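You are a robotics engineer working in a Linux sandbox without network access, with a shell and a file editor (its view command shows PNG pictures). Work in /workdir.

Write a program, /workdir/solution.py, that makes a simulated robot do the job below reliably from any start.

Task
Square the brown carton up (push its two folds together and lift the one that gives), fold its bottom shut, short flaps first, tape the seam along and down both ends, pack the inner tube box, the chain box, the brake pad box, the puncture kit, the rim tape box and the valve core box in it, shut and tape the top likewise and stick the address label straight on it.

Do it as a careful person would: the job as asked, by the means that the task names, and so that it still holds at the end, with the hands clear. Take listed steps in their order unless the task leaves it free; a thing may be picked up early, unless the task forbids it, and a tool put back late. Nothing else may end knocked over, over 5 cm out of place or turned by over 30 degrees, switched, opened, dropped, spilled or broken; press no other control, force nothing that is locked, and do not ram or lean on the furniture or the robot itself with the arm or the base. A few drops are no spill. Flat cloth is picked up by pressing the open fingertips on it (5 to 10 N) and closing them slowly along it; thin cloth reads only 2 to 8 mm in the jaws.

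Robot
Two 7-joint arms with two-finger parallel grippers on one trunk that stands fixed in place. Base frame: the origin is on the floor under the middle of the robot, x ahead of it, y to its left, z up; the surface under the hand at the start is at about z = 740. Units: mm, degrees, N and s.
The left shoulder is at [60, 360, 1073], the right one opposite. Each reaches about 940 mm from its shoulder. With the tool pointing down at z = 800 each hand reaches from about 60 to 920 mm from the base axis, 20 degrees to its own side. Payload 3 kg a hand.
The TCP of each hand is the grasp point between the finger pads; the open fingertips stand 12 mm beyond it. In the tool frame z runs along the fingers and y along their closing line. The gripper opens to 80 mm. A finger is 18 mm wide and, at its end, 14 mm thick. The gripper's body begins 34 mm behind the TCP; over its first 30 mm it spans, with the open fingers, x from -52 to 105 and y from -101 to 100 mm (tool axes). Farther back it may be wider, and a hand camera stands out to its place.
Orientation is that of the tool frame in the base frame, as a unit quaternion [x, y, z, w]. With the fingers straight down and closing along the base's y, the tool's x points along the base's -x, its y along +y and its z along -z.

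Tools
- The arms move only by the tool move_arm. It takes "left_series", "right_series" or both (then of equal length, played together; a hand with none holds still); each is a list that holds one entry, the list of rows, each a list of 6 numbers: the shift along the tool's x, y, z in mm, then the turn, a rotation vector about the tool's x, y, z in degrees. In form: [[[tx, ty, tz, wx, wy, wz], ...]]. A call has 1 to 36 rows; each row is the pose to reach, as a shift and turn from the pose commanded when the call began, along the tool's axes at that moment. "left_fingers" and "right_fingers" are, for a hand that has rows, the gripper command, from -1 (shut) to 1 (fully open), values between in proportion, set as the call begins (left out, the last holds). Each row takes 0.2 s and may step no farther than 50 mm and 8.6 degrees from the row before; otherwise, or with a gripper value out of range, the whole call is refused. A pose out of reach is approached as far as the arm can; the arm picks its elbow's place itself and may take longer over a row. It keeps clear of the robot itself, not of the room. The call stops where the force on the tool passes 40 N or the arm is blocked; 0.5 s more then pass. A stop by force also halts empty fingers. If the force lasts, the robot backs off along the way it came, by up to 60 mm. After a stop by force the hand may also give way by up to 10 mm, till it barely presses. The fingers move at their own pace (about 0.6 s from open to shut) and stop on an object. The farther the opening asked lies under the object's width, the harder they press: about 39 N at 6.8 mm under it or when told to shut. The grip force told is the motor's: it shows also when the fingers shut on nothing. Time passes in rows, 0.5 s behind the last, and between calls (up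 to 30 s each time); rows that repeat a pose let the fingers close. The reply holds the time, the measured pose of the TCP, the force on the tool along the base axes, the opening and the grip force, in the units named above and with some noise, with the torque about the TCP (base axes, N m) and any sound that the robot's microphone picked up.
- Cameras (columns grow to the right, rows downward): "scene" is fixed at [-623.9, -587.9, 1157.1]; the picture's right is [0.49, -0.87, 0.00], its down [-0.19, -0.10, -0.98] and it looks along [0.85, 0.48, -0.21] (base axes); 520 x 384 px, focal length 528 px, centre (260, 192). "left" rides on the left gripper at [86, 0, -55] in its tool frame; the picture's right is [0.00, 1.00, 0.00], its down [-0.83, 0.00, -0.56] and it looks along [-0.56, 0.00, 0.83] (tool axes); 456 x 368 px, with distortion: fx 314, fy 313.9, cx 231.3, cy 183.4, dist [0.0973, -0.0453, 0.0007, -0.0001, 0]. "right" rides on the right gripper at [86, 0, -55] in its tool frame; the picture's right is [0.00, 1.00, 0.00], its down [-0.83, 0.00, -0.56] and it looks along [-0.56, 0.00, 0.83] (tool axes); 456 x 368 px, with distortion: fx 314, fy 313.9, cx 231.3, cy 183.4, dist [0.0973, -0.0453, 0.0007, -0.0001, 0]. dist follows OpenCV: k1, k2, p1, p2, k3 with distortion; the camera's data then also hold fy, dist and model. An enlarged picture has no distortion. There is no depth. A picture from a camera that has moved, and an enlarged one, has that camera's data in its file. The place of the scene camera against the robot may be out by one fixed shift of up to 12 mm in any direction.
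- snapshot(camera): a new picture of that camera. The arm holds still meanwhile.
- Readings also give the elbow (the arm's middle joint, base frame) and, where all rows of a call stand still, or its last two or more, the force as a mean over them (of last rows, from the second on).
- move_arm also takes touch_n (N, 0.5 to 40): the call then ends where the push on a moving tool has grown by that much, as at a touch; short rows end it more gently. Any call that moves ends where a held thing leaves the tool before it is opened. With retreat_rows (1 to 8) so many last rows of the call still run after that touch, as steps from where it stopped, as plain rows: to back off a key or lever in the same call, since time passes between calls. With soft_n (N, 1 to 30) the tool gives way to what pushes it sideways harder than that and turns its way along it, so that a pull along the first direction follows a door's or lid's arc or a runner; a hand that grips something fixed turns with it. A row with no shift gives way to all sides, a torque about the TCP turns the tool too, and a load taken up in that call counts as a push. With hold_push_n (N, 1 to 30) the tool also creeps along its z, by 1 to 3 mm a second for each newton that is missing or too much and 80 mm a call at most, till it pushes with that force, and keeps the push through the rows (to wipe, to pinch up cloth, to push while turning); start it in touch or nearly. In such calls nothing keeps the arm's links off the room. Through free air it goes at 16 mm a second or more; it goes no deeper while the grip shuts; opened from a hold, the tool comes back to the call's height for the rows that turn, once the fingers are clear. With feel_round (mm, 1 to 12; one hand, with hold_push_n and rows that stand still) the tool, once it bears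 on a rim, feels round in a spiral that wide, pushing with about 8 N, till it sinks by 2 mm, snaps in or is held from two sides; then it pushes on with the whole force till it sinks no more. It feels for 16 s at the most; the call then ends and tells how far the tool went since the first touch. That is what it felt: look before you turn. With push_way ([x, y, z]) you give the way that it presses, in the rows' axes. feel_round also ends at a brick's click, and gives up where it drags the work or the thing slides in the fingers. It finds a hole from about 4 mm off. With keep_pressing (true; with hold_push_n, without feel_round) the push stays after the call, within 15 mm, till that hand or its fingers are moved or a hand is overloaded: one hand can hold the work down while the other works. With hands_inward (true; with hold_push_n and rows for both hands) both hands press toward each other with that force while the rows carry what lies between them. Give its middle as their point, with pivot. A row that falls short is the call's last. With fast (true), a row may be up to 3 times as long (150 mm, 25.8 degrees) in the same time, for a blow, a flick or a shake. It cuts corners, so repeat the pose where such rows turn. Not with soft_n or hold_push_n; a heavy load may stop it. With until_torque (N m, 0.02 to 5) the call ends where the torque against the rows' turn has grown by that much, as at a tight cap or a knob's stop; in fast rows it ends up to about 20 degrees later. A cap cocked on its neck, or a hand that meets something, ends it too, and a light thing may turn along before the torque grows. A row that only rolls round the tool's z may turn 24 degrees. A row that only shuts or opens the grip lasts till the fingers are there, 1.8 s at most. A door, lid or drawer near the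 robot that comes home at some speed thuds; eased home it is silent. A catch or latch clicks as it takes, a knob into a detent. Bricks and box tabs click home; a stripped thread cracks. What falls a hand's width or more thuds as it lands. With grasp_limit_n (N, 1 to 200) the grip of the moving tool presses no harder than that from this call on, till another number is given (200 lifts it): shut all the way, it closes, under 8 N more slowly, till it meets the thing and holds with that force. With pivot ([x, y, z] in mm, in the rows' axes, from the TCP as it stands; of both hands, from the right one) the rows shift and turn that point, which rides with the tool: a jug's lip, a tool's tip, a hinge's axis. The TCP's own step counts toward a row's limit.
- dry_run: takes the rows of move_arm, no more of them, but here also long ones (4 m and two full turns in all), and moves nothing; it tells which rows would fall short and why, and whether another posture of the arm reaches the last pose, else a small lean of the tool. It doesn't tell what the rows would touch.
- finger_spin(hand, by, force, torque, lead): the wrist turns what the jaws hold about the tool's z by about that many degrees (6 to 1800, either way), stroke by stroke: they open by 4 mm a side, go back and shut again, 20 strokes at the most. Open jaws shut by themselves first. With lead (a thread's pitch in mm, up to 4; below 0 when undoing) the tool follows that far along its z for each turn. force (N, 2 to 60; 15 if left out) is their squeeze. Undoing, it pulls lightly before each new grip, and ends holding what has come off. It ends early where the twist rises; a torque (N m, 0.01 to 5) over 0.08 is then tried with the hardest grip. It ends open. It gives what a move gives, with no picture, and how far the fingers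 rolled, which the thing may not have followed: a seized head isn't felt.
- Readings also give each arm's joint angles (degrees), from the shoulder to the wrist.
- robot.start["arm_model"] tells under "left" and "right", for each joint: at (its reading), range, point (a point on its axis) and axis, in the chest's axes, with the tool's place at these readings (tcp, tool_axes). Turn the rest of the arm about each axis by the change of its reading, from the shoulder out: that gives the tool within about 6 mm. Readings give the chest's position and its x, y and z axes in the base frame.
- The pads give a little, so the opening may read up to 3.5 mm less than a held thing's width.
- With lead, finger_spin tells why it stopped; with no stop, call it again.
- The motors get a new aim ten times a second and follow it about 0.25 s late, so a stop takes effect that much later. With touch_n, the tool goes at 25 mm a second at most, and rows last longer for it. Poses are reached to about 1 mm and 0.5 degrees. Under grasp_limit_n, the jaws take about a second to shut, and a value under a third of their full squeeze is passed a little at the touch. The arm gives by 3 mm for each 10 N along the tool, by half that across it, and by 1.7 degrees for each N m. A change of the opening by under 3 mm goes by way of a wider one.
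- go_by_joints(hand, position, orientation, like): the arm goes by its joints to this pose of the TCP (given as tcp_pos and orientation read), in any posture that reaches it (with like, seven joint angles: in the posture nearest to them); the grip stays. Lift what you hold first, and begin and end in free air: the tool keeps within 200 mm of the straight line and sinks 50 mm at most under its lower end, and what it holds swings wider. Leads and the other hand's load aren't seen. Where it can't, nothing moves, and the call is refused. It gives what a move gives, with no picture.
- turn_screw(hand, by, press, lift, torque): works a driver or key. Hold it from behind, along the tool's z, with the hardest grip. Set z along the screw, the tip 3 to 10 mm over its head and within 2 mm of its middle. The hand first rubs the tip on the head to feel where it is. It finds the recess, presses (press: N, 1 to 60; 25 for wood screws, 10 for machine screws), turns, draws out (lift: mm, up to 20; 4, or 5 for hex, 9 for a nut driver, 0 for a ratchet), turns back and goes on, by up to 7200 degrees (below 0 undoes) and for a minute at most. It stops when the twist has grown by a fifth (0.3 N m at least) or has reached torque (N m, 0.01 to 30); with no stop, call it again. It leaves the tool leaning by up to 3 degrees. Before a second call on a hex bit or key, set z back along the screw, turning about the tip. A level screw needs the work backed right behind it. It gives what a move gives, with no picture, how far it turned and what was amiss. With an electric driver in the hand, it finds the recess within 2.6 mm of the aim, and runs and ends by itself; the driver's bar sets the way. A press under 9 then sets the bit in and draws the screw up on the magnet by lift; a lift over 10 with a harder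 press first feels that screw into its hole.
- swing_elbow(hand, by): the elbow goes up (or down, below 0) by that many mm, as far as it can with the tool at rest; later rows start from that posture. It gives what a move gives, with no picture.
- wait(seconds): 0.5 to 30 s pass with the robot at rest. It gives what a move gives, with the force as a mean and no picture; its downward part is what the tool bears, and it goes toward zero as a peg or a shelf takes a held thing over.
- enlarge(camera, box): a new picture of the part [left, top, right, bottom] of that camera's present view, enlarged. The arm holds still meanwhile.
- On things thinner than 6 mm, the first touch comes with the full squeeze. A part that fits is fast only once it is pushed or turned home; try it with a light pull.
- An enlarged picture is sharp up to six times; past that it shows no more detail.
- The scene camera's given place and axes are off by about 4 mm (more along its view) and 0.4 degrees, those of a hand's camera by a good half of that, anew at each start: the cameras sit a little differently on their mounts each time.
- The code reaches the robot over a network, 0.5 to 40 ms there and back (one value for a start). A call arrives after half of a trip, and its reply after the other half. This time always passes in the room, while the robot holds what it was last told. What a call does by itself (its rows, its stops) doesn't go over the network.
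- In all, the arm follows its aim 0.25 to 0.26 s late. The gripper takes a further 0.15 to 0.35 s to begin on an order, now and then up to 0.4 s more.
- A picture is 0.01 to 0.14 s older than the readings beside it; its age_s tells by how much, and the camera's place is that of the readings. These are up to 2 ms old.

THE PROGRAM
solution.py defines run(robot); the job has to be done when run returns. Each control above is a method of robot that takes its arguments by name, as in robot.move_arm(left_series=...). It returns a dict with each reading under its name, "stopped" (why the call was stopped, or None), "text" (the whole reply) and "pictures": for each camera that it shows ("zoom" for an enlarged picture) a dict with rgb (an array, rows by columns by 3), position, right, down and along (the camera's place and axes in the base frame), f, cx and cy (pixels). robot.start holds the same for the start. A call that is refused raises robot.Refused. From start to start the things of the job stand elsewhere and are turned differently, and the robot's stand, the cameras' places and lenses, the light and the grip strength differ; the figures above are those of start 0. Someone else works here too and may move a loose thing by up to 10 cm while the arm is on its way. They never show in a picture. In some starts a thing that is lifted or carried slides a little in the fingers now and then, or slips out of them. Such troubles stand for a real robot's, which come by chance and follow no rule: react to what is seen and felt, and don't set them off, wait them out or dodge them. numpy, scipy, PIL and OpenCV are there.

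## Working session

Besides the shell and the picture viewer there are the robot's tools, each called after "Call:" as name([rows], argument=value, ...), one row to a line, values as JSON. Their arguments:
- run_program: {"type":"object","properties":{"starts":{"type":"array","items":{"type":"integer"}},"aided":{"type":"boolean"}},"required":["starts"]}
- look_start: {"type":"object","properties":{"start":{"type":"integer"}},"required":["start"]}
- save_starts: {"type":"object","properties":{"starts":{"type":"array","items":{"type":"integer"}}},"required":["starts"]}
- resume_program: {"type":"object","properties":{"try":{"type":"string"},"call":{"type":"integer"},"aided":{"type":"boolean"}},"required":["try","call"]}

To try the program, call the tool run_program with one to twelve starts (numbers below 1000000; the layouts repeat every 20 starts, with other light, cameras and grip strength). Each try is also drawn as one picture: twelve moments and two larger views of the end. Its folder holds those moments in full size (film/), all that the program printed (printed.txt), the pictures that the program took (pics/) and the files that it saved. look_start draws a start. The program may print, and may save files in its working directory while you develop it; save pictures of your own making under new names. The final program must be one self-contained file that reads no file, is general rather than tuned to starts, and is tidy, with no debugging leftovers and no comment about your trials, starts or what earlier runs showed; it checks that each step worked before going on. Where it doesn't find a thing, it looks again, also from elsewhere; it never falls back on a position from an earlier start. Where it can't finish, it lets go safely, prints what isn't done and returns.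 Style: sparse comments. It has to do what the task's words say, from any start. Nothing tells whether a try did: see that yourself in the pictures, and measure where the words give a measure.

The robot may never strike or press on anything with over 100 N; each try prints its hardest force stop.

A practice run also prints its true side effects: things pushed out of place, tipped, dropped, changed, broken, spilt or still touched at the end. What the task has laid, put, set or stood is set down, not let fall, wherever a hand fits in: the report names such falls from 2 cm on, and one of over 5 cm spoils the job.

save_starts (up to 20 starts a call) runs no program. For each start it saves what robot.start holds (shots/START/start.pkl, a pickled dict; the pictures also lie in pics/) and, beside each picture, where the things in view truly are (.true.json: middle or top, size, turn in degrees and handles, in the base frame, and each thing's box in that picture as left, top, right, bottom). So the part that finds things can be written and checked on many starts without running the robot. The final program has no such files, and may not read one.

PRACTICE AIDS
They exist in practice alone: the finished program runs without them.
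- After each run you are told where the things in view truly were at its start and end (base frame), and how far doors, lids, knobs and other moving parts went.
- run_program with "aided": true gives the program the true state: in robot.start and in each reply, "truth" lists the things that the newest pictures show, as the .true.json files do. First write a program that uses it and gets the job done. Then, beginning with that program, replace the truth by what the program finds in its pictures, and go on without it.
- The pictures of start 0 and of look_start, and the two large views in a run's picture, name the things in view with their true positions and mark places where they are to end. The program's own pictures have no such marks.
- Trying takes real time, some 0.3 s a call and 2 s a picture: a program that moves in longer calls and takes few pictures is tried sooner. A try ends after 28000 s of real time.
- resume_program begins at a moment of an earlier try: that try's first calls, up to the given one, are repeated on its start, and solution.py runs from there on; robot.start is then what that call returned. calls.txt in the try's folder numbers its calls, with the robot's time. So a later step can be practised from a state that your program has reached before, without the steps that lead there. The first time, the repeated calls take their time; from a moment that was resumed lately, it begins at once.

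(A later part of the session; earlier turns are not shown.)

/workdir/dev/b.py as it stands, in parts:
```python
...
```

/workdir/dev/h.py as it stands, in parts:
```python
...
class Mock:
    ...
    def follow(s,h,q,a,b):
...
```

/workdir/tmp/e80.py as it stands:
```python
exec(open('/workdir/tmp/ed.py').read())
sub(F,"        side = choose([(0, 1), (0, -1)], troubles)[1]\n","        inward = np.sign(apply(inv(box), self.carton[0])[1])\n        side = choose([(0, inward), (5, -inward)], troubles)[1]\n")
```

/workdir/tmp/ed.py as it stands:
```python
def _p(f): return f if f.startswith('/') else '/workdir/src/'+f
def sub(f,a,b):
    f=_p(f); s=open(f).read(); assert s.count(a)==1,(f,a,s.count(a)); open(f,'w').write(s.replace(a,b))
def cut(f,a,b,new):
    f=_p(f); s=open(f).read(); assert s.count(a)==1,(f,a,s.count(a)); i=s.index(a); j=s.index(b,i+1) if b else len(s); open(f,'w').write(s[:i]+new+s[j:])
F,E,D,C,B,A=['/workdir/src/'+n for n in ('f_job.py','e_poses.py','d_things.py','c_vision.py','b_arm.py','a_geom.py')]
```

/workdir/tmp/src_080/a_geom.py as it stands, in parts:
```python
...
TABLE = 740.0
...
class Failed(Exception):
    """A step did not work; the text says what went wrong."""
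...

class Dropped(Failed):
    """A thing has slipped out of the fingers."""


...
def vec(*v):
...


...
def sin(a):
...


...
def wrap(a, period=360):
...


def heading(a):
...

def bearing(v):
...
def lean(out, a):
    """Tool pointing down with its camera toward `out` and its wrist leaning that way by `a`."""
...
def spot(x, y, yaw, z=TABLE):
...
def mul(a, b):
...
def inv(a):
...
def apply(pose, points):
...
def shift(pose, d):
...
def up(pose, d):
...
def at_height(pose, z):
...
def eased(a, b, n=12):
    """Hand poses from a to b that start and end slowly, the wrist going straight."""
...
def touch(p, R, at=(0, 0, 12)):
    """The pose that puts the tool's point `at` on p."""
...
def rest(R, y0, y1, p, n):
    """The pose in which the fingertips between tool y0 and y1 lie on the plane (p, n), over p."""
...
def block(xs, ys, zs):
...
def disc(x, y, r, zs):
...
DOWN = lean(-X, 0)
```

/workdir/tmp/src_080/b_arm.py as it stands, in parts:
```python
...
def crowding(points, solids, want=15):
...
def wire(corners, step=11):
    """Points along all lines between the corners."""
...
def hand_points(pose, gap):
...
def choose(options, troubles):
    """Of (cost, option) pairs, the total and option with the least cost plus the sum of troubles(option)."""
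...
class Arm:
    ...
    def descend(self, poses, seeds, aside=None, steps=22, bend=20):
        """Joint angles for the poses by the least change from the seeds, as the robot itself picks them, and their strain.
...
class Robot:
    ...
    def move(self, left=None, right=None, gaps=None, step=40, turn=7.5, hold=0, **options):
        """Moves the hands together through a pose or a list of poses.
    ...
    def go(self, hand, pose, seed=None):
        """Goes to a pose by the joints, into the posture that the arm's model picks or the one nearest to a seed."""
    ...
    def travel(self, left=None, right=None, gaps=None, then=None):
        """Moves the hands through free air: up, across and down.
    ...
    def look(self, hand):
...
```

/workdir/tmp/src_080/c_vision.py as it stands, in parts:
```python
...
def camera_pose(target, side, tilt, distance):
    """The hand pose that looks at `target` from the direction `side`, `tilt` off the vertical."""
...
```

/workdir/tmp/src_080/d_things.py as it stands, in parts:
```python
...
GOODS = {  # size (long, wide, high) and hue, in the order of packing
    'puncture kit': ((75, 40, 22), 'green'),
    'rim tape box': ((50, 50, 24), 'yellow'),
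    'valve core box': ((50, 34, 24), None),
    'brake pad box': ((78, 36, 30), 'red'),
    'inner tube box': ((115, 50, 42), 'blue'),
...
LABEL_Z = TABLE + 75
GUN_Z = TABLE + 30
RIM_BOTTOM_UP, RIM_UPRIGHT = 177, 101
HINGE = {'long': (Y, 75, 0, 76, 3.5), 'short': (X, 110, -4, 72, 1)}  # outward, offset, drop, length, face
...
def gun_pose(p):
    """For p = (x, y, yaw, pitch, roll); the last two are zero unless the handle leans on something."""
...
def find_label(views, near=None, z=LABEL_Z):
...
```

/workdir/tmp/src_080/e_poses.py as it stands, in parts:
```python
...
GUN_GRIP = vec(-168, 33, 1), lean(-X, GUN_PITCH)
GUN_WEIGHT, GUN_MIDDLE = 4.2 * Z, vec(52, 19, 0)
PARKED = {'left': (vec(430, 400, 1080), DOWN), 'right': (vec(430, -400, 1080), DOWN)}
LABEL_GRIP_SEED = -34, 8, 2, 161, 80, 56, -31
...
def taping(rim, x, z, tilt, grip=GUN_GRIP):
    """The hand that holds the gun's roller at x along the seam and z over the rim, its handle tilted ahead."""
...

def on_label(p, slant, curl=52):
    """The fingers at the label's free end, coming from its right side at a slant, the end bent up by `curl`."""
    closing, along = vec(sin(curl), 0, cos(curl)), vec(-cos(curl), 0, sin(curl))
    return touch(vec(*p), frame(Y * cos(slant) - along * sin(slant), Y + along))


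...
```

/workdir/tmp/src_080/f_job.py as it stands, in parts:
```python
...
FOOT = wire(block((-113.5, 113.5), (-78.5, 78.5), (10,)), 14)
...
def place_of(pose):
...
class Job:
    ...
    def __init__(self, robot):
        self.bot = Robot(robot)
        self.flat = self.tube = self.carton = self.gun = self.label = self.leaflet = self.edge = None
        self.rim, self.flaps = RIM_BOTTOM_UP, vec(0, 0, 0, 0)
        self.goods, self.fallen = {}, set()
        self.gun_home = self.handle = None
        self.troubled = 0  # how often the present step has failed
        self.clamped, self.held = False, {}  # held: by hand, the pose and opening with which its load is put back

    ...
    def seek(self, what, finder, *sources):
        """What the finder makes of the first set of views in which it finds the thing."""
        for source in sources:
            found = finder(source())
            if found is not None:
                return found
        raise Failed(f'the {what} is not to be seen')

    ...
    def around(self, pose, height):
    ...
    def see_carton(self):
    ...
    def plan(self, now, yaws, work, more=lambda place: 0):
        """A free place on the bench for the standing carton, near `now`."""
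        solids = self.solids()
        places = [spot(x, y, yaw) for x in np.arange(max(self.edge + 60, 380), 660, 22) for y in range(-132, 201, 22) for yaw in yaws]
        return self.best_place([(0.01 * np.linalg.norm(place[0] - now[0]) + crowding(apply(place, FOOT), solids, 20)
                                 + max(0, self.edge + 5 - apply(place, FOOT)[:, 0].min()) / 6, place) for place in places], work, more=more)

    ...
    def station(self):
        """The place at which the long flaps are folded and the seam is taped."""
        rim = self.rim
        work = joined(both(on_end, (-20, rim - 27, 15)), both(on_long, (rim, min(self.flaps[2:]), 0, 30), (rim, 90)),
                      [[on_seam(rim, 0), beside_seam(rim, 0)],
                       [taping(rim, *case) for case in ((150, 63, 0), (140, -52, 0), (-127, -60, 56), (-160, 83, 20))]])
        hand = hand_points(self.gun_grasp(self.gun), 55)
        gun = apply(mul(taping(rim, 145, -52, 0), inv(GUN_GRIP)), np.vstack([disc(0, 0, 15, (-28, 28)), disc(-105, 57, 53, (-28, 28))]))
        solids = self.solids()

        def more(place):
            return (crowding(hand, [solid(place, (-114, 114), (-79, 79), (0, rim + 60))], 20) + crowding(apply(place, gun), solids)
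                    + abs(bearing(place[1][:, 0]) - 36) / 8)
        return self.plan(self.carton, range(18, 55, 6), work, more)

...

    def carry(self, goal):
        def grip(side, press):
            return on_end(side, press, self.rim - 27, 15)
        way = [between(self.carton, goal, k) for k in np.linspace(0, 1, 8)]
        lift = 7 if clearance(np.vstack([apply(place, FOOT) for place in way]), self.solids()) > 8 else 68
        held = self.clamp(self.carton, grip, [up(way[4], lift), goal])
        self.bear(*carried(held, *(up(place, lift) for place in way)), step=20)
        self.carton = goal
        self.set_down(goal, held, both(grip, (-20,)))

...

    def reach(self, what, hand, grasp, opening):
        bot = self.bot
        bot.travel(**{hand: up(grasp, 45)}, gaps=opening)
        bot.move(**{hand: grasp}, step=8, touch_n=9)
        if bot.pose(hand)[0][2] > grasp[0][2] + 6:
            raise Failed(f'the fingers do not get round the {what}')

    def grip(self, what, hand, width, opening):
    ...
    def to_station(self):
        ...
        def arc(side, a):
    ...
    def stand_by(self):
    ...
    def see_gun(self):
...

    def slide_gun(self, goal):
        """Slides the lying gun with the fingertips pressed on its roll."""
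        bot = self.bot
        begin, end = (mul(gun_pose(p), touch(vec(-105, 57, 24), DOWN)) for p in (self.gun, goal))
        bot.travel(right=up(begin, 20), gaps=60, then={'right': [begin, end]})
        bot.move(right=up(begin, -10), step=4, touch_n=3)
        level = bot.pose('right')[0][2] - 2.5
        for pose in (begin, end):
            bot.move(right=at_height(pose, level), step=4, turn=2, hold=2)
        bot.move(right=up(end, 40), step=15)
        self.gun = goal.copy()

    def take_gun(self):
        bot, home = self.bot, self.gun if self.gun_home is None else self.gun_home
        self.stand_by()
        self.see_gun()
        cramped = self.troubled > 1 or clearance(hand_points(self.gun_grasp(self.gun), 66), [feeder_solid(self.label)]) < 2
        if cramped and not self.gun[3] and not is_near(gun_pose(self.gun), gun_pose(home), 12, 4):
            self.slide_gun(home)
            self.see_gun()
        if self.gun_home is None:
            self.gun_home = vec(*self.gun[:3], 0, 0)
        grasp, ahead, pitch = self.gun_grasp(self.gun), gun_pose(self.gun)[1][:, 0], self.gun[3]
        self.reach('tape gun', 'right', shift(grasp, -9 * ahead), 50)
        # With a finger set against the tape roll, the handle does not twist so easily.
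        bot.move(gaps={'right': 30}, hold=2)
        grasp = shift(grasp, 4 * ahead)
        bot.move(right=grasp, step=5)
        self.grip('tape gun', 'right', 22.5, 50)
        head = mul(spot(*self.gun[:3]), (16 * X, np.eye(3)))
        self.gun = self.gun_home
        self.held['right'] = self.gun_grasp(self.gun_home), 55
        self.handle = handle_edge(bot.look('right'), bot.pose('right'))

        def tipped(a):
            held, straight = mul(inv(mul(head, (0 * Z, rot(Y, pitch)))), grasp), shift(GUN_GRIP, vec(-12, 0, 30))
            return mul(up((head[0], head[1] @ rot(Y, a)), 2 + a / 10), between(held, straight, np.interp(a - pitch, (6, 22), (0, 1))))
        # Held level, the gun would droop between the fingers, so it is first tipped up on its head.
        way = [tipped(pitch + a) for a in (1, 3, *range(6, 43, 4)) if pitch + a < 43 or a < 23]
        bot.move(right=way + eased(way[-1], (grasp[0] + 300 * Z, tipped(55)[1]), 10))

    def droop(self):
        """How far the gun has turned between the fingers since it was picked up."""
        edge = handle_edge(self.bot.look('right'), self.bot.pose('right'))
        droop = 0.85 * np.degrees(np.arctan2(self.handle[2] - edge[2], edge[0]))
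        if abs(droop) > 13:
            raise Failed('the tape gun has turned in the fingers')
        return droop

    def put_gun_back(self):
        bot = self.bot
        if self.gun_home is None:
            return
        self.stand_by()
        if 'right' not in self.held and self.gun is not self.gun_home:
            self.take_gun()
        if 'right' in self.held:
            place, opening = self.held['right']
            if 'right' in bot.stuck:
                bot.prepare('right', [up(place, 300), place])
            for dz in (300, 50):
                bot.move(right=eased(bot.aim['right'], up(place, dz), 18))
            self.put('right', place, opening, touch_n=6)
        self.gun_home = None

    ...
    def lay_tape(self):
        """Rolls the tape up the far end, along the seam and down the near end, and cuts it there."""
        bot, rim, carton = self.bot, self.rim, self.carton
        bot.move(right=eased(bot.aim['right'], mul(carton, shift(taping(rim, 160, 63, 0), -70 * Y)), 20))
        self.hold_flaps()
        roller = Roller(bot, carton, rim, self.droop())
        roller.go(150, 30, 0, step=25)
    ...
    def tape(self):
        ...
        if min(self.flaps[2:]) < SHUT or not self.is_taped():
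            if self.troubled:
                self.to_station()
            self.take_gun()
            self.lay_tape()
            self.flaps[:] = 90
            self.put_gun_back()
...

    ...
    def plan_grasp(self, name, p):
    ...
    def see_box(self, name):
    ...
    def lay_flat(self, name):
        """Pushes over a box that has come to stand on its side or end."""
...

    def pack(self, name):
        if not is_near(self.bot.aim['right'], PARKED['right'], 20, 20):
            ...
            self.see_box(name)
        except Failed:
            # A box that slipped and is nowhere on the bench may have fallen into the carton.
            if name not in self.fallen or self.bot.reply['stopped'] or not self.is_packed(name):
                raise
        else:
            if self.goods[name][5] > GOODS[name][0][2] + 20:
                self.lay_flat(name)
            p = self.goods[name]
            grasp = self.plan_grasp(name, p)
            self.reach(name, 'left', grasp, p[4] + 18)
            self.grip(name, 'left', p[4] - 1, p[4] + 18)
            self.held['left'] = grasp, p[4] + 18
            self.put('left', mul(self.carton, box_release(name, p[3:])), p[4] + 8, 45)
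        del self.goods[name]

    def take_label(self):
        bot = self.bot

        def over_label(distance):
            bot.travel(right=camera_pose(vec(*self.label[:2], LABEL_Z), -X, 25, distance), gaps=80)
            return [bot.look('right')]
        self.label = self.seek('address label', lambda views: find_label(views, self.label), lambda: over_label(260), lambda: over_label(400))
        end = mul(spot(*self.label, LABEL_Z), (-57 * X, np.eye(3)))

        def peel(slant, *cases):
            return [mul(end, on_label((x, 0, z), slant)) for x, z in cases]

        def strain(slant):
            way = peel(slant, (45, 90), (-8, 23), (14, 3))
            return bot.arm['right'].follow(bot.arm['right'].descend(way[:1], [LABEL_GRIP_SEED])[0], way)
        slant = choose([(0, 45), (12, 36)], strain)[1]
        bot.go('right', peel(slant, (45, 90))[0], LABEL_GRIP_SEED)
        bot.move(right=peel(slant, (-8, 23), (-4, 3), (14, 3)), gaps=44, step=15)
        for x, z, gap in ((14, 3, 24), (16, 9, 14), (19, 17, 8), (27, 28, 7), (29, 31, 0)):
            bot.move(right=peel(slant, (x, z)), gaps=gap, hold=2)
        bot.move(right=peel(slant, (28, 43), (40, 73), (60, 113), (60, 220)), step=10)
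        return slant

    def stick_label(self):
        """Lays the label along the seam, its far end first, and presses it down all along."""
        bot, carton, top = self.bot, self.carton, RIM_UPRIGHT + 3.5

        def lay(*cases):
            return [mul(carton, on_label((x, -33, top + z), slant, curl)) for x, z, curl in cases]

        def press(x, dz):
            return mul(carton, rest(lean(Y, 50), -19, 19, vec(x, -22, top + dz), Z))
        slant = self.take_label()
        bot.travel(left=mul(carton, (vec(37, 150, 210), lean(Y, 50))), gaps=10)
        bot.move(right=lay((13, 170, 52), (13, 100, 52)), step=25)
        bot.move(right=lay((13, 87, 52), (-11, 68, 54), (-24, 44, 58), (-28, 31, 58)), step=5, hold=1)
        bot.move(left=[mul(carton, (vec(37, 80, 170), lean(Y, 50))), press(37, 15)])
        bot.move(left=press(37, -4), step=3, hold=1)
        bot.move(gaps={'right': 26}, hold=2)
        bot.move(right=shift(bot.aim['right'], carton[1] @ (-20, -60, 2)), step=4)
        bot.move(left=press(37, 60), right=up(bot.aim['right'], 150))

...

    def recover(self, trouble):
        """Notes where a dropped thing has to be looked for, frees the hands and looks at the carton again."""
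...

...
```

```bash
cd /workdir; python3 - <<'EOF'
exec(open('/workdir/tmp/ed.py').read())
# gun transit
sub(E,"GUN_WEIGHT, GUN_MIDDLE","GUN_POINTS = apply(inv(GUN_GRIP), np.vstack([disc(0, 0, 15, (-28, 28)), disc(-105, 57, 53, (-28, 28))]))\nGUN_WEIGHT, GUN_MIDDLE")
sub(F,"apply(mul(taping(rim, 145, -52, 0), inv(GUN_GRIP)), np.vstack([disc(0, 0, 15, (-28, 28)), disc(-105, 57, 53, (-28, 28))]))","apply(taping(rim, 145, -52, 0), GUN_POINTS)")
sub(F,'''    def droop(self):''','''    def swing_gun(self, goal):
        """Takes the held gun to a pose, in an arc over whatever is in the way."""
        way, solids = eased(self.bot.aim['right'], goal, 20), self.solids('tape gun', carton=True)
        arcs = [(height / 20, [up(pose, height * sin(9 * k) ** 2) for k, pose in enumerate(way, 1)]) for height in range(0, 121, 30)]
        self.bot.move(right=choose(arcs, lambda arc: [crowding(np.vstack([apply(pose, GUN_POINTS) for pose in arc[2:-4]]), solids, 35)])[1])

    def droop(self):''')
sub(F,"bot.move(right=eased(bot.aim['right'], mul(carton, shift(taping(rim, 160, 63, 0), -70 * Y)), 20))","self.swing_gun(mul(carton, shift(taping(rim, 160, 63, 0), -70 * Y)))")
sub(F,'''            for dz in (300, 50):
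                bot.move(right=eased(bot.aim['right'], up(place, dz), 18))
''','''            self.swing_gun(up(place, 300))
            bot.move(right=eased(bot.aim['right'], up(place, 50), 18))
''')
# look for a dropped gun before the carton is moved
sub(F,'''            if self.troubled:
                self.to_station()
''','''            if self.troubled:
                self.stand_by()
                self.see_gun()
                self.to_station()
''')
# carry
sub(F,"crowding(apply(place, FOOT), solids, 20)","crowding(apply(place, FOOT), solids, 28)")
sub(F,"for place in way)), step=20)","for place in way)), step=14, turn=4)")
# slide
cut(F,"    def slide_gun(self, goal):","    def take_gun(self):","")
sub(F,'''    def carry(self, goal):''','''    def slide(self, hand, begin, end, gap):
        """Slides a thing over the bench with the fingertips pressed on it."""
        bot = self.bot
        bot.travel(**{hand: up(begin, 25)}, gaps=gap, then={hand: [begin, end]})
        bot.move(**{hand: up(begin, -10)}, step=4, touch_n=3)
        level = bot.pose(hand)[0][2] - 2.5
        for pose in (begin, end):
            bot.move(**{hand: at_height(pose, level)}, step=4, turn=2, hold=2)
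        bot.move(**{hand: up(end, 45)}, step=15)

    def carry(self, goal):''')
sub(F,'''            self.slide_gun(home)
''','''            self.slide('right', *(mul(gun_pose(p), touch(vec(-105, 57, 24), DOWN)) for p in (self.gun, home)), 60)
            self.gun = home.copy()
''')
sub(F,'''    def reach(self, what, hand, grasp, opening):''','''    def reach(self, what, hand, grasp, opening, leeway=6):''')
sub(F,"grasp[0][2] + 6:","grasp[0][2] + leeway:")
sub(F,'''    def pack(self, name):''','''    def draw_in(self, name):
        """Slides a box toward the middle of the bench, away from what keeps the fingers off it."""
        p, solids = self.goods[name], self.solids(name, carton=True)
        top, inward = touch(vec(*p[:2], TABLE + p[5]), self.plan_grasp(name, p)[1]), bearing(self.flat[0][:2] - p[:2])
        corners = apply(spot(*p[:3]), wire(block((-p[3] / 2, p[3] / 2), (-p[4] / 2, p[4] / 2), (10,))))

        def troubles(by):
            yield crowding(corners + by, solids, 25) + max(0, self.edge + 20 - (corners + by)[:, 0].min())
            yield crowding(hand_points(shift(top, by), p[4] + 18), solids)
        by = choose([(abs(a) / 10, 45 * heading(inward + a)) for a in range(-100, 101, 25)], troubles)[1]
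        self.slide('left', top, shift(top, by), 6)
        p[:2] += by[:2]
        self.see_box(name)

    def pack(self, name):''')
sub(F,'''            if self.goods[name][5] > GOODS[name][0][2] + 20:
                self.lay_flat(name)
            p = self.goods[name]
            grasp = self.plan_grasp(name, p)
            self.reach(name, 'left', grasp, p[4] + 18)
            self.grip(name, 'left', p[4] - 1, p[4] + 18)
''','''            if self.goods[name][5] > GOODS[name][0][2] + 20:
                self.lay_flat(name)
            elif self.missed is not None and np.linalg.norm(self.goods[name][:2] - self.missed) < 10:
                self.draw_in(name)
            p = self.goods[name]
            grasp, self.missed = self.plan_grasp(name, p), p[:2].copy()
            self.reach(name, 'left', grasp, p[4] + 18, 9 if name in self.fallen else 6)
            self.grip(name, 'left', p[4] - 1, p[4] + 18)
            self.missed = None
''')
sub(F,"        self.gun_home = self.handle = None\n","        self.gun_home = self.handle = self.missed = self.slant = self.stuck_at = None\n")
# label
cut(F,"    def take_label(self):","    def recover(self, trouble):",'''    def take_label(self):
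        bot = self.bot

        def over_label(distance):
            bot.travel(right=camera_pose(vec(*self.label[:2], LABEL_Z), -X, 25, distance), gaps=80)
            return [bot.look('right')]

        def peel(slant, *cases):
            return [mul(spot(*self.label, LABEL_Z), on_label((x - 57, 0, z), slant)) for x, z in cases]

        def strain(slant):
            way = peel(slant, (45, 90), (-8, 23), (14, 3))
            return bot.arm['right'].follow(bot.arm['right'].descend(way[:1], [LABEL_GRIP_SEED])[0], way)
        try:
            self.label = self.seek('address label', lambda views: find_label(views, self.label), lambda: over_label(260), lambda: over_label(400))
        except Unseen:
            if self.slant is None:
                raise
            # A label that is neither on the feeder nor on the carton still sticks to a finger.
            bot.go('right', peel(self.slant, (60, 220))[0], LABEL_GRIP_SEED)
            for gap in (30, 14, 7, 0):
                bot.move(gaps={'right': gap}, hold=2)
            return
        slant = self.slant = choose([(0, 45), (12, 36)], strain)[1]
        bot.go('right', peel(slant, (45, 90))[0], LABEL_GRIP_SEED)
        bot.move(right=peel(slant, (-8, 23), (-4, 3), (14, 3)), gaps=44, step=15)
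        for x, z, gap in ((14, 3, 24), (16, 9, 14), (19, 17, 8), (27, 28, 7), (29, 31, 0)):
            bot.move(right=peel(slant, (x, z)), gaps=gap, hold=2)
        bot.move(right=peel(slant, (28, 43), (40, 73), (60, 113), (60, 220)), step=10)

    def is_labelled(self):
        with contextlib.suppress(Unseen):
            self.stuck_at = self.seek('address label', lambda views: find_label(views, place_of(self.carton), TABLE + LID),
                                      *self.around(self.carton, self.rim))
        return self.stuck_at is not None

    def stick_label(self):
        """Lays the label beside the seam, its far end first, and holds it there while the fingers let go."""
        bot, carton = self.bot, self.carton

        def lay(*cases):
            return [mul(carton, on_label((x, -33, LID + z), self.slant, curl)) for x, z, curl in cases]

        def press(dz):
            return mul(carton, rest(lean(Y, 50), -19, 19, vec(37, -22, LID + dz), Z))
        if self.slant is not None and self.is_labelled():
            return
        self.stand_by()
        self.take_label()
        bot.travel(left=mul(carton, (vec(37, 150, 210), lean(Y, 50))), gaps=10)
        bot.move(right=lay((13, 170, 52), (13, 100, 52)), step=25)
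        bot.move(right=lay((13, 87, 52), (-11, 68, 54), (-24, 44, 58), (-28, 31, 58)), step=5, hold=1)
        bot.move(left=[mul(carton, (vec(37, 80, 170), lean(Y, 50))), press(15)])
        bot.move(left=press(-4), step=3, hold=1)
        bot.move(gaps={'right': 26}, hold=2)
        bot.move(right=shift(bot.aim['right'], carton[1] @ (-20, -60, 2)), step=4)
        bot.move(left=press(60), right=up(bot.aim['right'], 150))
        if not self.is_labelled():
            raise Failed('the label is not to be seen on the carton')

    def rub_label(self):
        yaw = place_of(self.carton)[2]

        def dab(x, *heights):
            return [mul(spot(*self.stuck_at[:2], yaw), rest(lean(Y, 0), -19, 19, vec(x, 0, LID + dz), Z)) for dz in heights]
        self.bot.travel(*dab(36, 40), PARKED['right'], gaps=10)
        for x in (36, 0, -36):
            self.bot.move(left=dab(x, 12, 6, 3, 1, -1, -4), step=12, hold=1)
            self.bot.move(left=dab(x, 12), step=8)
        self.see_carton()
        if abs(wrap(self.stuck_at[2] - yaw, 90)) > 8:
            raise Failed('the label is crooked')

''')
sub(F,"raise Failed(f'the {what} is not to be seen')","raise Unseen(f'the {what} is not to be seen')")
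sub(A,'''class Dropped(Failed):''','''class Unseen(Failed):
    """A thing does not show in any picture."""


class Dropped(Failed):''')
sub(F,'''        except Failed:
            # A box that slipped''','''        except Unseen:
            # A box that slipped''')
sub(F," or self.bot.reply['stopped'] or not self.is_packed"," or not self.is_packed")
sub(D,"RIM_BOTTOM_UP, RIM_UPRIGHT = 177, 101","RIM_BOTTOM_UP, RIM_UPRIGHT, LID = 177, 101, 104.5")
sub(F,'''        self.stand_by()
        self.take_label()''','''        self.take_label()''')
EOF
time python3 dev/h.py 2>&1 | cut -c1-420
```

```text
L0 flat[388 145   8] edge 297 drag[-17 -24 -18]:8(2s) 1[453,6,-1]:2 2[468,66,96]:1 4[490,88,24]:2 7[490,88,78]:0 7[424,22,90]:11 17[490,176,18]:4 rows 2449 24s
    1 rlim1 0 square/travel; 1 lq6 -1 square; 6 hh 3 tape/lay_ta; 6 rlim4 7 tape/go; 8 llim4 4 splay/travel; 19 hh 3 tape/lay_ta GO 1l 1r 1r 8l
L1 flat[500 -12  16] edge 298 drag[ -5  27 -12]:8(2s) 1[505,-110,4]:1 2[534,-88,96]:0 4[534,-22,24]:7 7[512,-22,78]:0 7[468,-132,90]:8 17[534,22,18]:18 rows 2432 24s
    6 rroom 4 tape/reach; 6 hh 3 tape/lay_ta; 17 rlim1 4 to_sta/travel; 19 rroom 4 tape/reach; 19 hh 3 tape/lay_ta GO 1l 6r 17r 19r
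L2 flat[421  99   0] edge 246 drag[0 0 0]:1(0s) 1[421,24,0]:6 2[424,22,96]:0 4[446,154,18]:4 7[446,154,78]:0 7[380,-22,90]:61 17[468,110,18]:9 rows 2434 15s
    1 lq6 1 square; 1 rq6 2 square; 6 hh 3 tape/lay_ta; 8 llim4 6 splay/travel; 17 rq6 1 to_sta/bear; 17 rlim1 0 to_sta/travel; 19 hh 3 tape/lay_ta; 19 rq6 3 tape/put GO 16l 16r
L3 flat[480 198   3] edge 346 drag[-52 -24  -6]:7(3s) 1[472,71,-3]:1 2[450,132,80]:1 4[494,110,24]:2 7[494,110,78]:0 7[472,66,102]:9 17[494,176,18]:4 rows 2435 23s
    1 lq6 2 square; 1 lroom 3 square; 6 hh 3 tape/lay_ta; 8 llim4 6 splay/travel; 19 hh 3 tape/lay_ta GO 
L4 flat[404 205   8] edge 248 drag[0 0 0]:2(0s) 1[445,84,8]:4 2[468,132,96]:1 4[468,110,30]:2 7[446,110,78]:0 7[380,44,90]:37 17[490,176,18]:5 rows 2400 13s
    1 llim4 2 square/travel; 1 lq6 -5 square; 2 lq6 -1 stand_/travel; 2 llim4 3 stand_/prepar; 6 hh 3 tape/lay_ta; 8 llim4 4 splay/travel; 9 flap 7 pack/travel; 19 hh 3 tape/lay_ta GO 2l 8l 16l
L5 flat[618  45 -95] edge 296 drag[-42  23  18]:14(4s) 1[526,-46,-14]:5 2[534,-44,96]:0 4[534,66,18]:3 7[534,66,102]:0 7[578,-22,102]:16 17[534,110,18]:7 rows 2502 26s
    1 rlim7 0 square/travel; 1 rq6 -3 square; 6 hh 3 tape/lay_ta; 12 llim4 6 pack/travel; 19 hh 3 tape/lay_ta GO 1r
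L6 flat[521  51   0] edge 346 drag[0 0 0]:7(1s) 1[471,-74,0]:1 2[516,-22,96]:1 4[538,66,18]:3 7[538,22,78]:0 7[450,-88,90]:6 17[516,88,18]:10 rows 2422 21s
    1 lroom 3 square; 6 hh 3 tape/lay_ta; 17 rq6 2 to_sta/bear; 17 rlim1 1 to_sta/travel; 19 hh 3 tape/lay_ta GO 
L7 flat[522  50   0] edge 344 drag[0 0 0]:1(0s) 1[497,-50,0]:1 2[514,-22,96]:0 4[492,88,24]:3 7[492,66,90]:0 7[470,-88,90]:8 17[558,66,18]:11 rows 2429 19s
    6 hh 3 tape/lay_ta; 19 hh 3 tape/lay_ta GO 
L8 flat[574 199   0] edge 396 drag[0 0 0]:1(0s) 1[574,99,0]:0 2[566,110,96]:0 4[544,66,18]:3 7[544,66,78]:0 7[500,66,102]:3 17[522,132,18]:7 rows 2406 16s
    2 rlim7 6 stand_/clamp; 6 hh 3 tape/lay_ta; 19 hh 3 tape/lay_ta GO 
L9 flat[547  36   2] edge 344 drag[ 0 12  0]:6(1s) 1[549,-52,2]:0 2[514,-44,72]:0 4[536,66,18]:3 7[536,44,90]:0 7[492,-88,90]:2 17[514,88,18]:10 rows 2441 18s
    6 hh 3 tape/lay_ta; 19 hh 3 tape/lay_ta GO 17r
L10 flat[518  91   3] edge 348 drag[-12  24  -6]:8(1s) 1[500,15,-3]:1 2[518,44,96]:0 4[496,88,24]:2 7[496,88,78]:0 7[518,-22,90]:3 17[518,110,18]:7 rows 2422 14s
    6 hh 3 tape/lay_ta; 19 hh 3 tape/lay_ta GO 
L11 flat[533  91   5] edge 394 drag[0 0 0]:0(0s) 1[542,-8,5]:1 2[542,0,72]:0 4[542,44,18]:3 7[542,44,78]:0 7[476,-44,90]:3 17[542,88,18]:9 rows 2400 21s
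    6 hh 3 tape/lay_ta; 19 hh 3 tape/lay_ta GO 
L12 flat[392  32  14] edge 250 drag[ -4  14 -12]:6(1s) 1[468,-102,-7]:3 2[468,-88,96]:0 4[534,-88,18]:20 7[446,0,78]:1 7[380,-88,90]:36 17[468,66,18]:15 rows 2485 18s
    1 lq6 2 square; 1 rq6 3 square; 2 rq6 3 stand_/travel; 2 rlim4 5 stand_/travel; 6 rq6 -10 tape/reach; 6 rlim4 3 tape/go; 6 hh 3 tape/lay_ta; 8 rlim4 6 splay/travel; 14 llim4 7 pack/travel; 17 rlim4 6 to_sta/travel; 17 rq6 -2 to_sta/bear; 17 rlim1 0 to_sta/travel; 19 rlim4 3 tape/go; 19 rq6 -10 tape/reach; 19 hh 3 tape/lay_ta; 19 rlim3 4 tape/put GO 2r 6r 8l 8l 8r 16r 19r
L13 flat[529 168  20] edge 302 drag[0 0 0]:3(0s) 1[555,98,-7]:1 2[556,88,96]:0 4[490,110,24]:2 7[490,110,78]:0 7[490,22,90]:7 17[512,132,18]:6 rows 2381 12s
    6 hh 3 tape/lay_ta; 19 hh 3 tape/lay_ta; 20 rlim4 6 stick_/take_l GO 
L14 flat[422 -18  13] edge 296 drag[ -4  14 -12]:8(7s) 1[469,-128,1]:1 2[490,-44,96]:1 4[468,-22,30]:25 7[468,-22,78]:0 7[402,-132,90]:9 17[468,66,18]:15 rows 2514 30s
    6 hh 3 tape/lay_ta; 6 rlim4 4 tape/go; 6 rq6 -3 tape/put; 17 rq6 -1 to_sta/bear; 17 rlim1 0 to_sta/travel; 19 hh 3 tape/lay_ta; 19 rlim4 3 tape/go GO 1l 2r 7r 8l 17r
L15 flat[426  28  12] edge 298 drag[ -4  14 -12]:7(1s) 1[447,-84,0]:1 2[468,-44,96]:0 4[490,66,30]:5 7[490,44,90]:0 7[402,-66,90]:9 17[468,110,18]:10 rows 2452 13s
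    6 hh 3 tape/lay_ta; 6 rq6 -4 tape/put; 17 rq6 2 to_sta/bear; 17 rlim1 0 to_sta/travel; 19 hh 3 tape/lay_ta; 19 rq6 -4 tape/put GO 2r 17r
L16 flat[614  19  -3] edge 441 drag[ 0 24  0]:7(2s) 1[609,-82,-3]:1 2[633,-44,96]:0 4[567,0,18]:6 7[567,0,78]:0 7[567,-88,90]:1 17[589,-22,18]:20 rows 2458 15s
    6 hh 3 tape/lay_ta; 19 rq4 25 tape/swing_; 19 hh 1 tape/lay_ta GO 
    SHORT tape/lay_tape/swing_gun right [ 793.   -31.  1072.7] q[ 2 75 29 25 53 93 82]
L17 flat[494 112  -3] edge 298 drag[0 0 0]:0(0s) 1[489,37,-3]:0 2[512,44,96]:0 4[490,110,24]:2 7[490,110,102]:0 7[468,-22,90]:12 17[512,110,18]:8 rows 2405 23s
    6 hh 3 tape/lay_ta; 12 llim7 0 pack/prepar; 19 hh 3 tape/lay_ta GO 12l 17r
L18 flat[604 204  11] edge 394 drag[ -4 -11 -12]:6(1s) 1[573,94,-1]:1 2[542,88,72]:0 4[542,66,18]:3 7[542,66,78]:0 7[498,66,102]:8 17[520,132,18]:7 rows 2458 22s
    6 hh 3 tape/lay_ta; 19 hh 3 tape/lay_ta GO 2r
L19 flat[465  -9  16] edge 294 drag[-7 -3  6]:8(2s) 1[472,-113,-5]:2 2[490,-88,96]:0 4[468,44,36]:16 7[468,0,102]:0 7[424,-132,90]:10 17[490,44,18]:17 rows 2454 17s
    6 hh 3 tape/lay_ta; 17 rq6 -0 to_sta/bear; 17 rlim1 0 to_sta/travel; 19 hh 3 tape/lay_ta; 19 rlim4 5 tape/go; 19 rq6 -3 tape/put; 19 rlim3 1 tape/put GO 6r 17r 19r
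real	3m18.025s
user	6m20.636s
sys	0m0.871s
```

```bash
cd /workdir; python3 - <<'EOF'
exec(open('/workdir/tmp/ed.py').read())
sub(F,"[taping(rim, *case) for case in ((150, 63, 0), (140, -52, 0), (-127, -60, 56), (-160, 83, 20))]])","[gun_ready(rim), *(taping(rim, *case) for case in ((150, 30, 0), (140, -52, 0), (-127, -60, 56), (-160, 83, 20)))]])")
sub(F,"mul(carton, shift(taping(rim, 160, 63, 0), -70 * Y))","mul(carton, gun_ready(rim))")
sub(E,"def on_label(",'''def gun_ready(rim):
    return shift(taping(rim, 150, 68, 0), -70 * Y)


def on_label(''')
EOF
time python3 dev/h.py 16 12 14 1 2>&1 | cut -c1-420
```

```text
L16 flat[614  19  -3] edge 441 drag[ 0 24  0]:7(4s) 1[609,-82,-3]:1 2[633,-44,96]:0 4[567,-22,18]:7 7[567,-22,78]:0 7[567,-88,90]:1 17[567,-22,18]:23 rows 2460 25s
    6 rq4 34 tape/swing_; 6 hh 3 tape/lay_ta; 17 rlim1 1 to_sta/travel; 19 hh 3 tape/lay_ta GO 
L12 flat[392  32  14] edge 250 drag[ -4  14 -12]:6(1s) 1[468,-102,-7]:3 2[468,-88,96]:0 4[534,-88,18]:20 7[446,0,78]:1 7[380,-88,90]:36 17[468,66,18]:15 rows 2485 20s
    1 lq6 2 square; 1 rq6 3 square; 2 rq6 3 stand_/travel; 2 rlim4 5 stand_/travel; 6 rq6 -10 tape/reach; 6 rlim4 3 tape/go; 6 hh 3 tape/lay_ta; 8 rlim4 6 splay/travel; 14 llim4 7 pack/travel; 17 rlim4 6 to_sta/travel; 17 rq6 -2 to_sta/bear; 17 rlim1 0 to_sta/travel; 19 rlim4 3 tape/go; 19 rq6 -10 tape/reach; 19 hh 3 tape/lay_ta; 19 rlim3 4 tape/put GO 2r 6r 8l 8l 8r 16r 19r
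L14 flat[422 -18  13] edge 296 drag[ -4  14 -12]:8(4s) 1[469,-128,1]:1 2[490,-44,96]:1 4[468,-22,30]:25 7[468,-22,78]:0 7[402,-132,90]:9 17[468,66,18]:15 rows 2514 16s
    6 hh 3 tape/lay_ta; 6 rlim4 4 tape/go; 6 rq6 -3 tape/put; 17 rq6 -1 to_sta/bear; 17 rlim1 0 to_sta/travel; 19 hh 3 tape/lay_ta; 19 rlim4 3 tape/go GO 1l 2r 7r 8l 17r
L1 flat[500 -12  16] edge 298 drag[ -5  27 -12]:8(1s) 1[505,-110,4]:1 2[534,-88,96]:0 4[534,-22,24]:7 7[512,-22,78]:0 7[468,-132,90]:8 17[534,22,18]:18 rows 2432 14s
    6 rroom 4 tape/reach; 6 hh 3 tape/lay_ta; 17 rlim1 4 to_sta/travel; 19 rroom 4 tape/reach; 19 hh 3 tape/lay_ta GO 1l 6r 17r 19r
real	0m39.388s
user	1m15.102s
sys	0m0.422s
```

```bash
cd /workdir; cp -r src tmp/src_083; python3 dev/b.py
```

```text
(no output)
```

Call:
run_program(starts=[101,102,104,105,112,113,114,115,116,117,118,119], aided=true)

```text
start 101: the program ran to its end; ended at 993 s after 588 calls; force stops 1, the hardest at 40 N; side effects: none; picture: runs/083_start101/film.png
truly, at the start (base frame, mm): brown carton middle [501.0, -10.0, 742.0], turned -74.0 degrees; inner tube box middle [402.0, 184.0, 761.0], turned 5.0 degrees; brown carton inside top [458.0, -22.0, 818.0], turned -74.0 degrees; chain box middle [365.0, 295.0, 754.0], turned 157.0 degrees; brake pad box middle [528.0, 175.0, 755.0], turned -5.0 degrees; puncture kit middle [511.0, 277.0, 751.0], turned -67.0 degrees; rim tape box middle [669.0, 108.0, 752.0], turned -6.0 degrees; valve core box middle [762.0, 182.0, 752.0], turned -117.0 degrees; address label middle [470.0, -504.0, 815.0], turned -99.0 degrees; red tape gun middle [546.0, -327.0, 769.0], turned 2.0 degrees; brown carton back wall middle [542.0, -154.0, 751.0], turned to 178.0 degrees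 (shut 90.0, open 0.0); brown carton left top flap middle [573.0, 47.0, 748.0], turned to 0.0 degrees (shut 90.0, open 0.0); brown carton right bottom flap middle [470.0, -211.0, 744.0], turned to -0.0 degrees (shut 90.0, open 0.0); brown carton back top flap middle [627.0, -130.0, 751.0], turned to 0.0 degrees (shut 90.0, open 0.0); brown carton back bottom flap middle [457.0, -179.0, 751.0], turned to 0.0 degrees (shut 90.0, open 0.0); sprocket spacer middle [603.0, 405.0, 755.0], turned -90.0 degrees
truly, at the end (base frame, mm): brown carton middle [557.0, 35.0, 792.0], turned -161.0 degrees; address label middle [552.0, 82.0, 845.0], turned -72.0 degrees; brown carton front top flap middle [544.0, 71.0, 843.0], turned to 90.2 degrees (shut 90.0, open 0.0); brown carton back top flap middle [522.0, 145.0, 843.0], turned to 90.2 degrees (shut 90.0, open 0.0); brown carton left top flap middle [603.0, 133.0, 839.0], turned to 89.9 degrees (shut 90.0, open 0.0); brown carton right top flap middle [464.0, 84.0, 839.0], turned to 89.9 degrees (shut 90.0, open 0.0); brown carton back wall middle [510.0, 182.0, 792.0], turned to 89.2 degrees (shut 90.0, open 0.0); brown carton left wall middle [639.0, 144.0, 792.0], turned to 90.8 degrees (shut 90.0, open 0.0); brown carton right wall middle [427.0, 73.0, 792.0], turned to 90.8 degrees (shut 90.0, open 0.0); sprocket spacer middle [603.0, 405.0, 755.0], turned -90.0 degrees; sprocket spacer middle [678.0, 405.0, 755.0], turned -90.0 degrees; twelve-tooth sprocket middle [613.0, 490.0, 756.0], turned -90.0 degrees; spacer rest middle [678.0, 448.0, 747.0], turned -90.0 degrees; sprocket spacer middle [753.0, 405.0, 755.0], turned -90.0 degrees; red tape gun middle [546.0, -332.0, 769.0], turned 1.0 degrees
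truly, parts that move: brown carton back wall turns from 90 (shut) to 0 (open) degrees: 178 at the start, 45.5 to 178 on the way, 89.2 at the end; brown carton left top flap turns from 90 (shut) to 0 (open) degrees: 0 at the start, -128 to 132.7 on the way, 89.9 at the end; brown carton right bottom flap turns from 90 (shut) to 0 (open) degrees: -0 at the start, -0 to 165.9 on the way, 89.7 at the end; brown carton back top flap turns from 90 (shut) to 0 (open) degrees: 0 at the start, -114.8 to 90.3 on the way, 90.2 at the end; brown carton back bottom flap turns from 90 (shut) to 0 (open) degrees: 0 at the start, 0 to 90.2 on the way, 90 at the end; brown carton left wall turns from 90 (shut) to 0 (open) degrees: 2 at the start, 2 to 134.5 on the way, 90.8 at the end; brown carton front top flap turns from 90 (shut) to 0 (open) degrees: 0 at the start, -118.3 to 90.5 on the way, 90.2 at the end; brown carton left bottom flap turns from 90 (shut) to 0 (open) degrees: 0 at the start, 0 to 164.4 on the way, 89.7 at the end
pack the chain box: stopped in row 3 (left hand): the force on the tool passed its limit at 40 N (the readings are from after the stop); the commanded pose is now the measured one
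tape the top: the tape does not run along the seam and down both ends

start 102: the program ran to its end; ended at 838 s after 468 calls; force stops 0; side effects: none; picture: runs/083_start102/film.png
truly, at the start (base frame, mm): brown carton middle [423.0, 100.0, 742.0], turned -90.0 degrees; inner tube box middle [420.0, 412.0, 761.0], turned 117.0 degrees; brown carton inside top [378.0, 100.0, 818.0], turned -90.0 degrees; chain box middle [314.0, 415.0, 754.0], turned 84.0 degrees; brake pad box middle [600.0, 31.0, 755.0], turned -131.0 degrees; puncture kit middle [638.0, 167.0, 751.0], turned -103.0 degrees; rim tape box middle [671.0, 353.0, 752.0], turned 77.0 degrees; valve core box middle [512.0, 381.0, 752.0], turned -127.0 degrees; address label middle [423.0, -410.0, 815.0], turned -90.0 degrees; brown carton back top flap middle [512.0, -50.0, 751.0], turned to 0.0 degrees (shut 90.0, open 0.0); brown carton back wall middle [423.0, -50.0, 751.0], turned to 178.0 degrees (shut 90.0, open 0.0); brown carton left wall middle [423.0, 135.0, 748.0], turned to 2.0 degrees (shut 90.0, open 0.0); brown carton left top flap middle [508.0, 135.0, 748.0], turned to 0.0 degrees (shut 90.0, open 0.0); sprocket spacer middle [553.0, 505.0, 755.0], turned -90.0 degrees; brown carton back bottom flap middle [334.0, -50.0, 751.0], turned to 0.0 degrees (shut 90.0, open 0.0); brown carton front top flap middle [512.0, 100.0, 742.0], turned to 0.0 degrees (shut 90.0, open 0.0)
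truly, at the end (base frame, mm): brown carton middle [512.0, 41.0, 792.0], turned -164.0 degrees; address label middle [508.0, 82.0, 845.0], turned -76.0 degrees; brown carton back top flap middle [475.0, 150.0, 843.0], turned to 90.2 degrees (shut 90.0, open 0.0); brown carton front top flap middle [501.0, 77.0, 843.0], turned to 90.2 degrees (shut 90.0, open 0.0); brown carton left top flap middle [559.0, 133.0, 839.0], turned to 89.9 degrees (shut 90.0, open 0.0); brown carton right top flap middle [417.0, 94.0, 839.0], turned to 89.9 degrees (shut 90.0, open 0.0); brown carton back wall middle [465.0, 187.0, 792.0], turned to 91.9 degrees (shut 90.0, open 0.0); brown carton left wall middle [596.0, 145.0, 792.0], turned to 88.1 degrees (shut 90.0, open 0.0); brown carton right wall middle [381.0, 83.0, 792.0], turned to 88.1 degrees (shut 90.0, open 0.0); red tape gun middle [448.0, -269.0, 769.0], turned 0.0 degrees; leaflet middle [787.0, 25.0, 873.0], turned -90.0 degrees; sprocket spacer middle [553.0, 505.0, 755.0], turned -90.0 degrees; sprocket spacer middle [628.0, 505.0, 755.0], turned -90.0 degrees
truly, parts that move: brown carton back top flap turns from 90 (shut) to 0 (open) degrees: 0 at the start, -118.7 to 90.3 on the way, 90.2 at the end; brown carton back wall turns from 90 (shut) to 0 (open) degrees: 178 at the start, 45.6 to 178 on the way, 91.9 at the end; brown carton left wall turns from 90 (shut) to 0 (open) degrees: 2 at the start, 2 to 134.4 on the way, 88.1 at the end; brown carton left top flap turns from 90 (shut) to 0 (open) degrees: 0 at the start, -127.7 to 139.6 on the way, 89.9 at the end; brown carton back bottom flap turns from 90 (shut) to 0 (open) degrees: 0 at the start, 0 to 90.3 on the way, 90 at the end; brown carton front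 top flap turns from 90 (shut) to 0 (open) degrees: 0 at the start, -114.4 to 90.3 on the way, 90.2 at the end; brown carton left bottom flap turns from 90 (shut) to 0 (open) degrees: 0 at the start, 0 to 162.8 on the way, 89.7 at the end; brown carton right top flap turns from 90 (shut) to 0 (open) degrees: -0 at the start, -120.8 to 128.9 on the way, 89.9 at the end
pack the inner tube box: something is in the way

start 104: the program ran to its end; ended at 797 s after 449 calls; force stops 0; side effects: none; picture: runs/083_start104/film.png
truly, at the start (base frame, mm): brown carton middle [404.0, 204.0, 742.0], turned -82.0 degrees; inner tube box middle [377.0, 395.0, 761.0], turned 9.0 degrees; brown carton inside top [360.0, 198.0, 818.0], turned -82.0 degrees; chain box middle [406.0, 530.0, 754.0], turned -107.0 degrees; brake pad box middle [512.0, 382.0, 755.0], turned 7.0 degrees; puncture kit middle [612.0, 189.0, 751.0], turned 119.0 degrees; rim tape box middle [594.0, 298.0, 752.0], turned -118.0 degrees; valve core box middle [692.0, 466.0, 752.0], turned -10.0 degrees; address label middle [488.0, -325.0, 815.0], turned -84.0 degrees; brown carton back wall middle [424.0, 55.0, 751.0], turned to 178.0 degrees (shut 90.0, open 0.0); brown carton back bottom flap middle [336.0, 44.0, 751.0], turned to 0.0 degrees (shut 90.0, open 0.0); sprocket spacer middle [553.0, 605.0, 755.0], turned -90.0 degrees; brown carton back top flap middle [512.0, 67.0, 751.0], turned to 0.0 degrees (shut 90.0, open 0.0); twelve-tooth sprocket middle [563.0, 690.0, 756.0], turned -90.0 degrees; red tape gun middle [483.0, -126.0, 769.0], turned 5.0 degrees; sprocket spacer middle [628.0, 605.0, 755.0], turned -90.0 degrees
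truly, at the end (base frame, mm): brown carton middle [514.0, 101.0, 792.0], turned -161.0 degrees; address label middle [497.0, 144.0, 845.0], turned -71.0 degrees; brown carton back top flap middle [478.0, 211.0, 843.0], turned to 90.2 degrees (shut 90.0, open 0.0); brown carton front top flap middle [501.0, 137.0, 843.0], turned to 90.2 degrees (shut 90.0, open 0.0); brown carton left top flap middle [559.0, 198.0, 839.0], turned to 89.9 degrees (shut 90.0, open 0.0); brown carton right top flap middle [420.0, 150.0, 839.0], turned to 89.9 degrees (shut 90.0, open 0.0); brown carton back wall middle [465.0, 247.0, 792.0], turned to 89.7 degrees (shut 90.0, open 0.0); brown carton left wall middle [595.0, 210.0, 792.0], turned to 90.3 degrees (shut 90.0, open 0.0); brown carton right wall middle [383.0, 139.0, 792.0], turned to 90.3 degrees (shut 90.0, open 0.0); red tape gun middle [493.0, -121.0, 769.0], turned 5.0 degrees; leaflet middle [787.0, 151.0, 873.0], turned -94.0 degrees; sprocket spacer middle [553.0, 605.0, 755.0], turned -90.0 degrees
truly, parts that move: brown carton back wall turns from 90 (shut) to 0 (open) degrees: 178 at the start, 45.3 to 178 on the way, 89.7 at the end; brown carton back bottom flap turns from 90 (shut) to 0 (open) degrees: 0 at the start, 0 to 90.3 on the way, 90 at the end; brown carton back top flap turns from 90 (shut) to 0 (open) degrees: 0 at the start, -117.9 to 90.3 on the way, 90.2 at the end; brown carton left wall turns from 90 (shut) to 0 (open) degrees: 2 at the start, 2 to 134.7 on the way, 90.3 at the end; brown carton left bottom flap turns from 90 (shut) to 0 (open) degrees: 0 at the start, 0 to 164 on the way, 89.7 at the end; brown carton left top flap turns from 90 (shut) to 0 (open) degrees: 0 at the start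, -128 to 135.8 on the way, 89.9 at the end; brown carton front bottom flap turns from 90 (shut) to 0 (open) degrees: 0 at the start, 0 to 90.3 on the way, 90 at the end; brown carton front top flap turns from 90 (shut) to 0 (open) degrees: 0 at the start, -116.7 to 90.5 on the way, 90.2 at the end

start 105: the program ran to its end; ended at 838 s after 466 calls; force stops 0; side effects: none; picture: runs/083_start105/film.png
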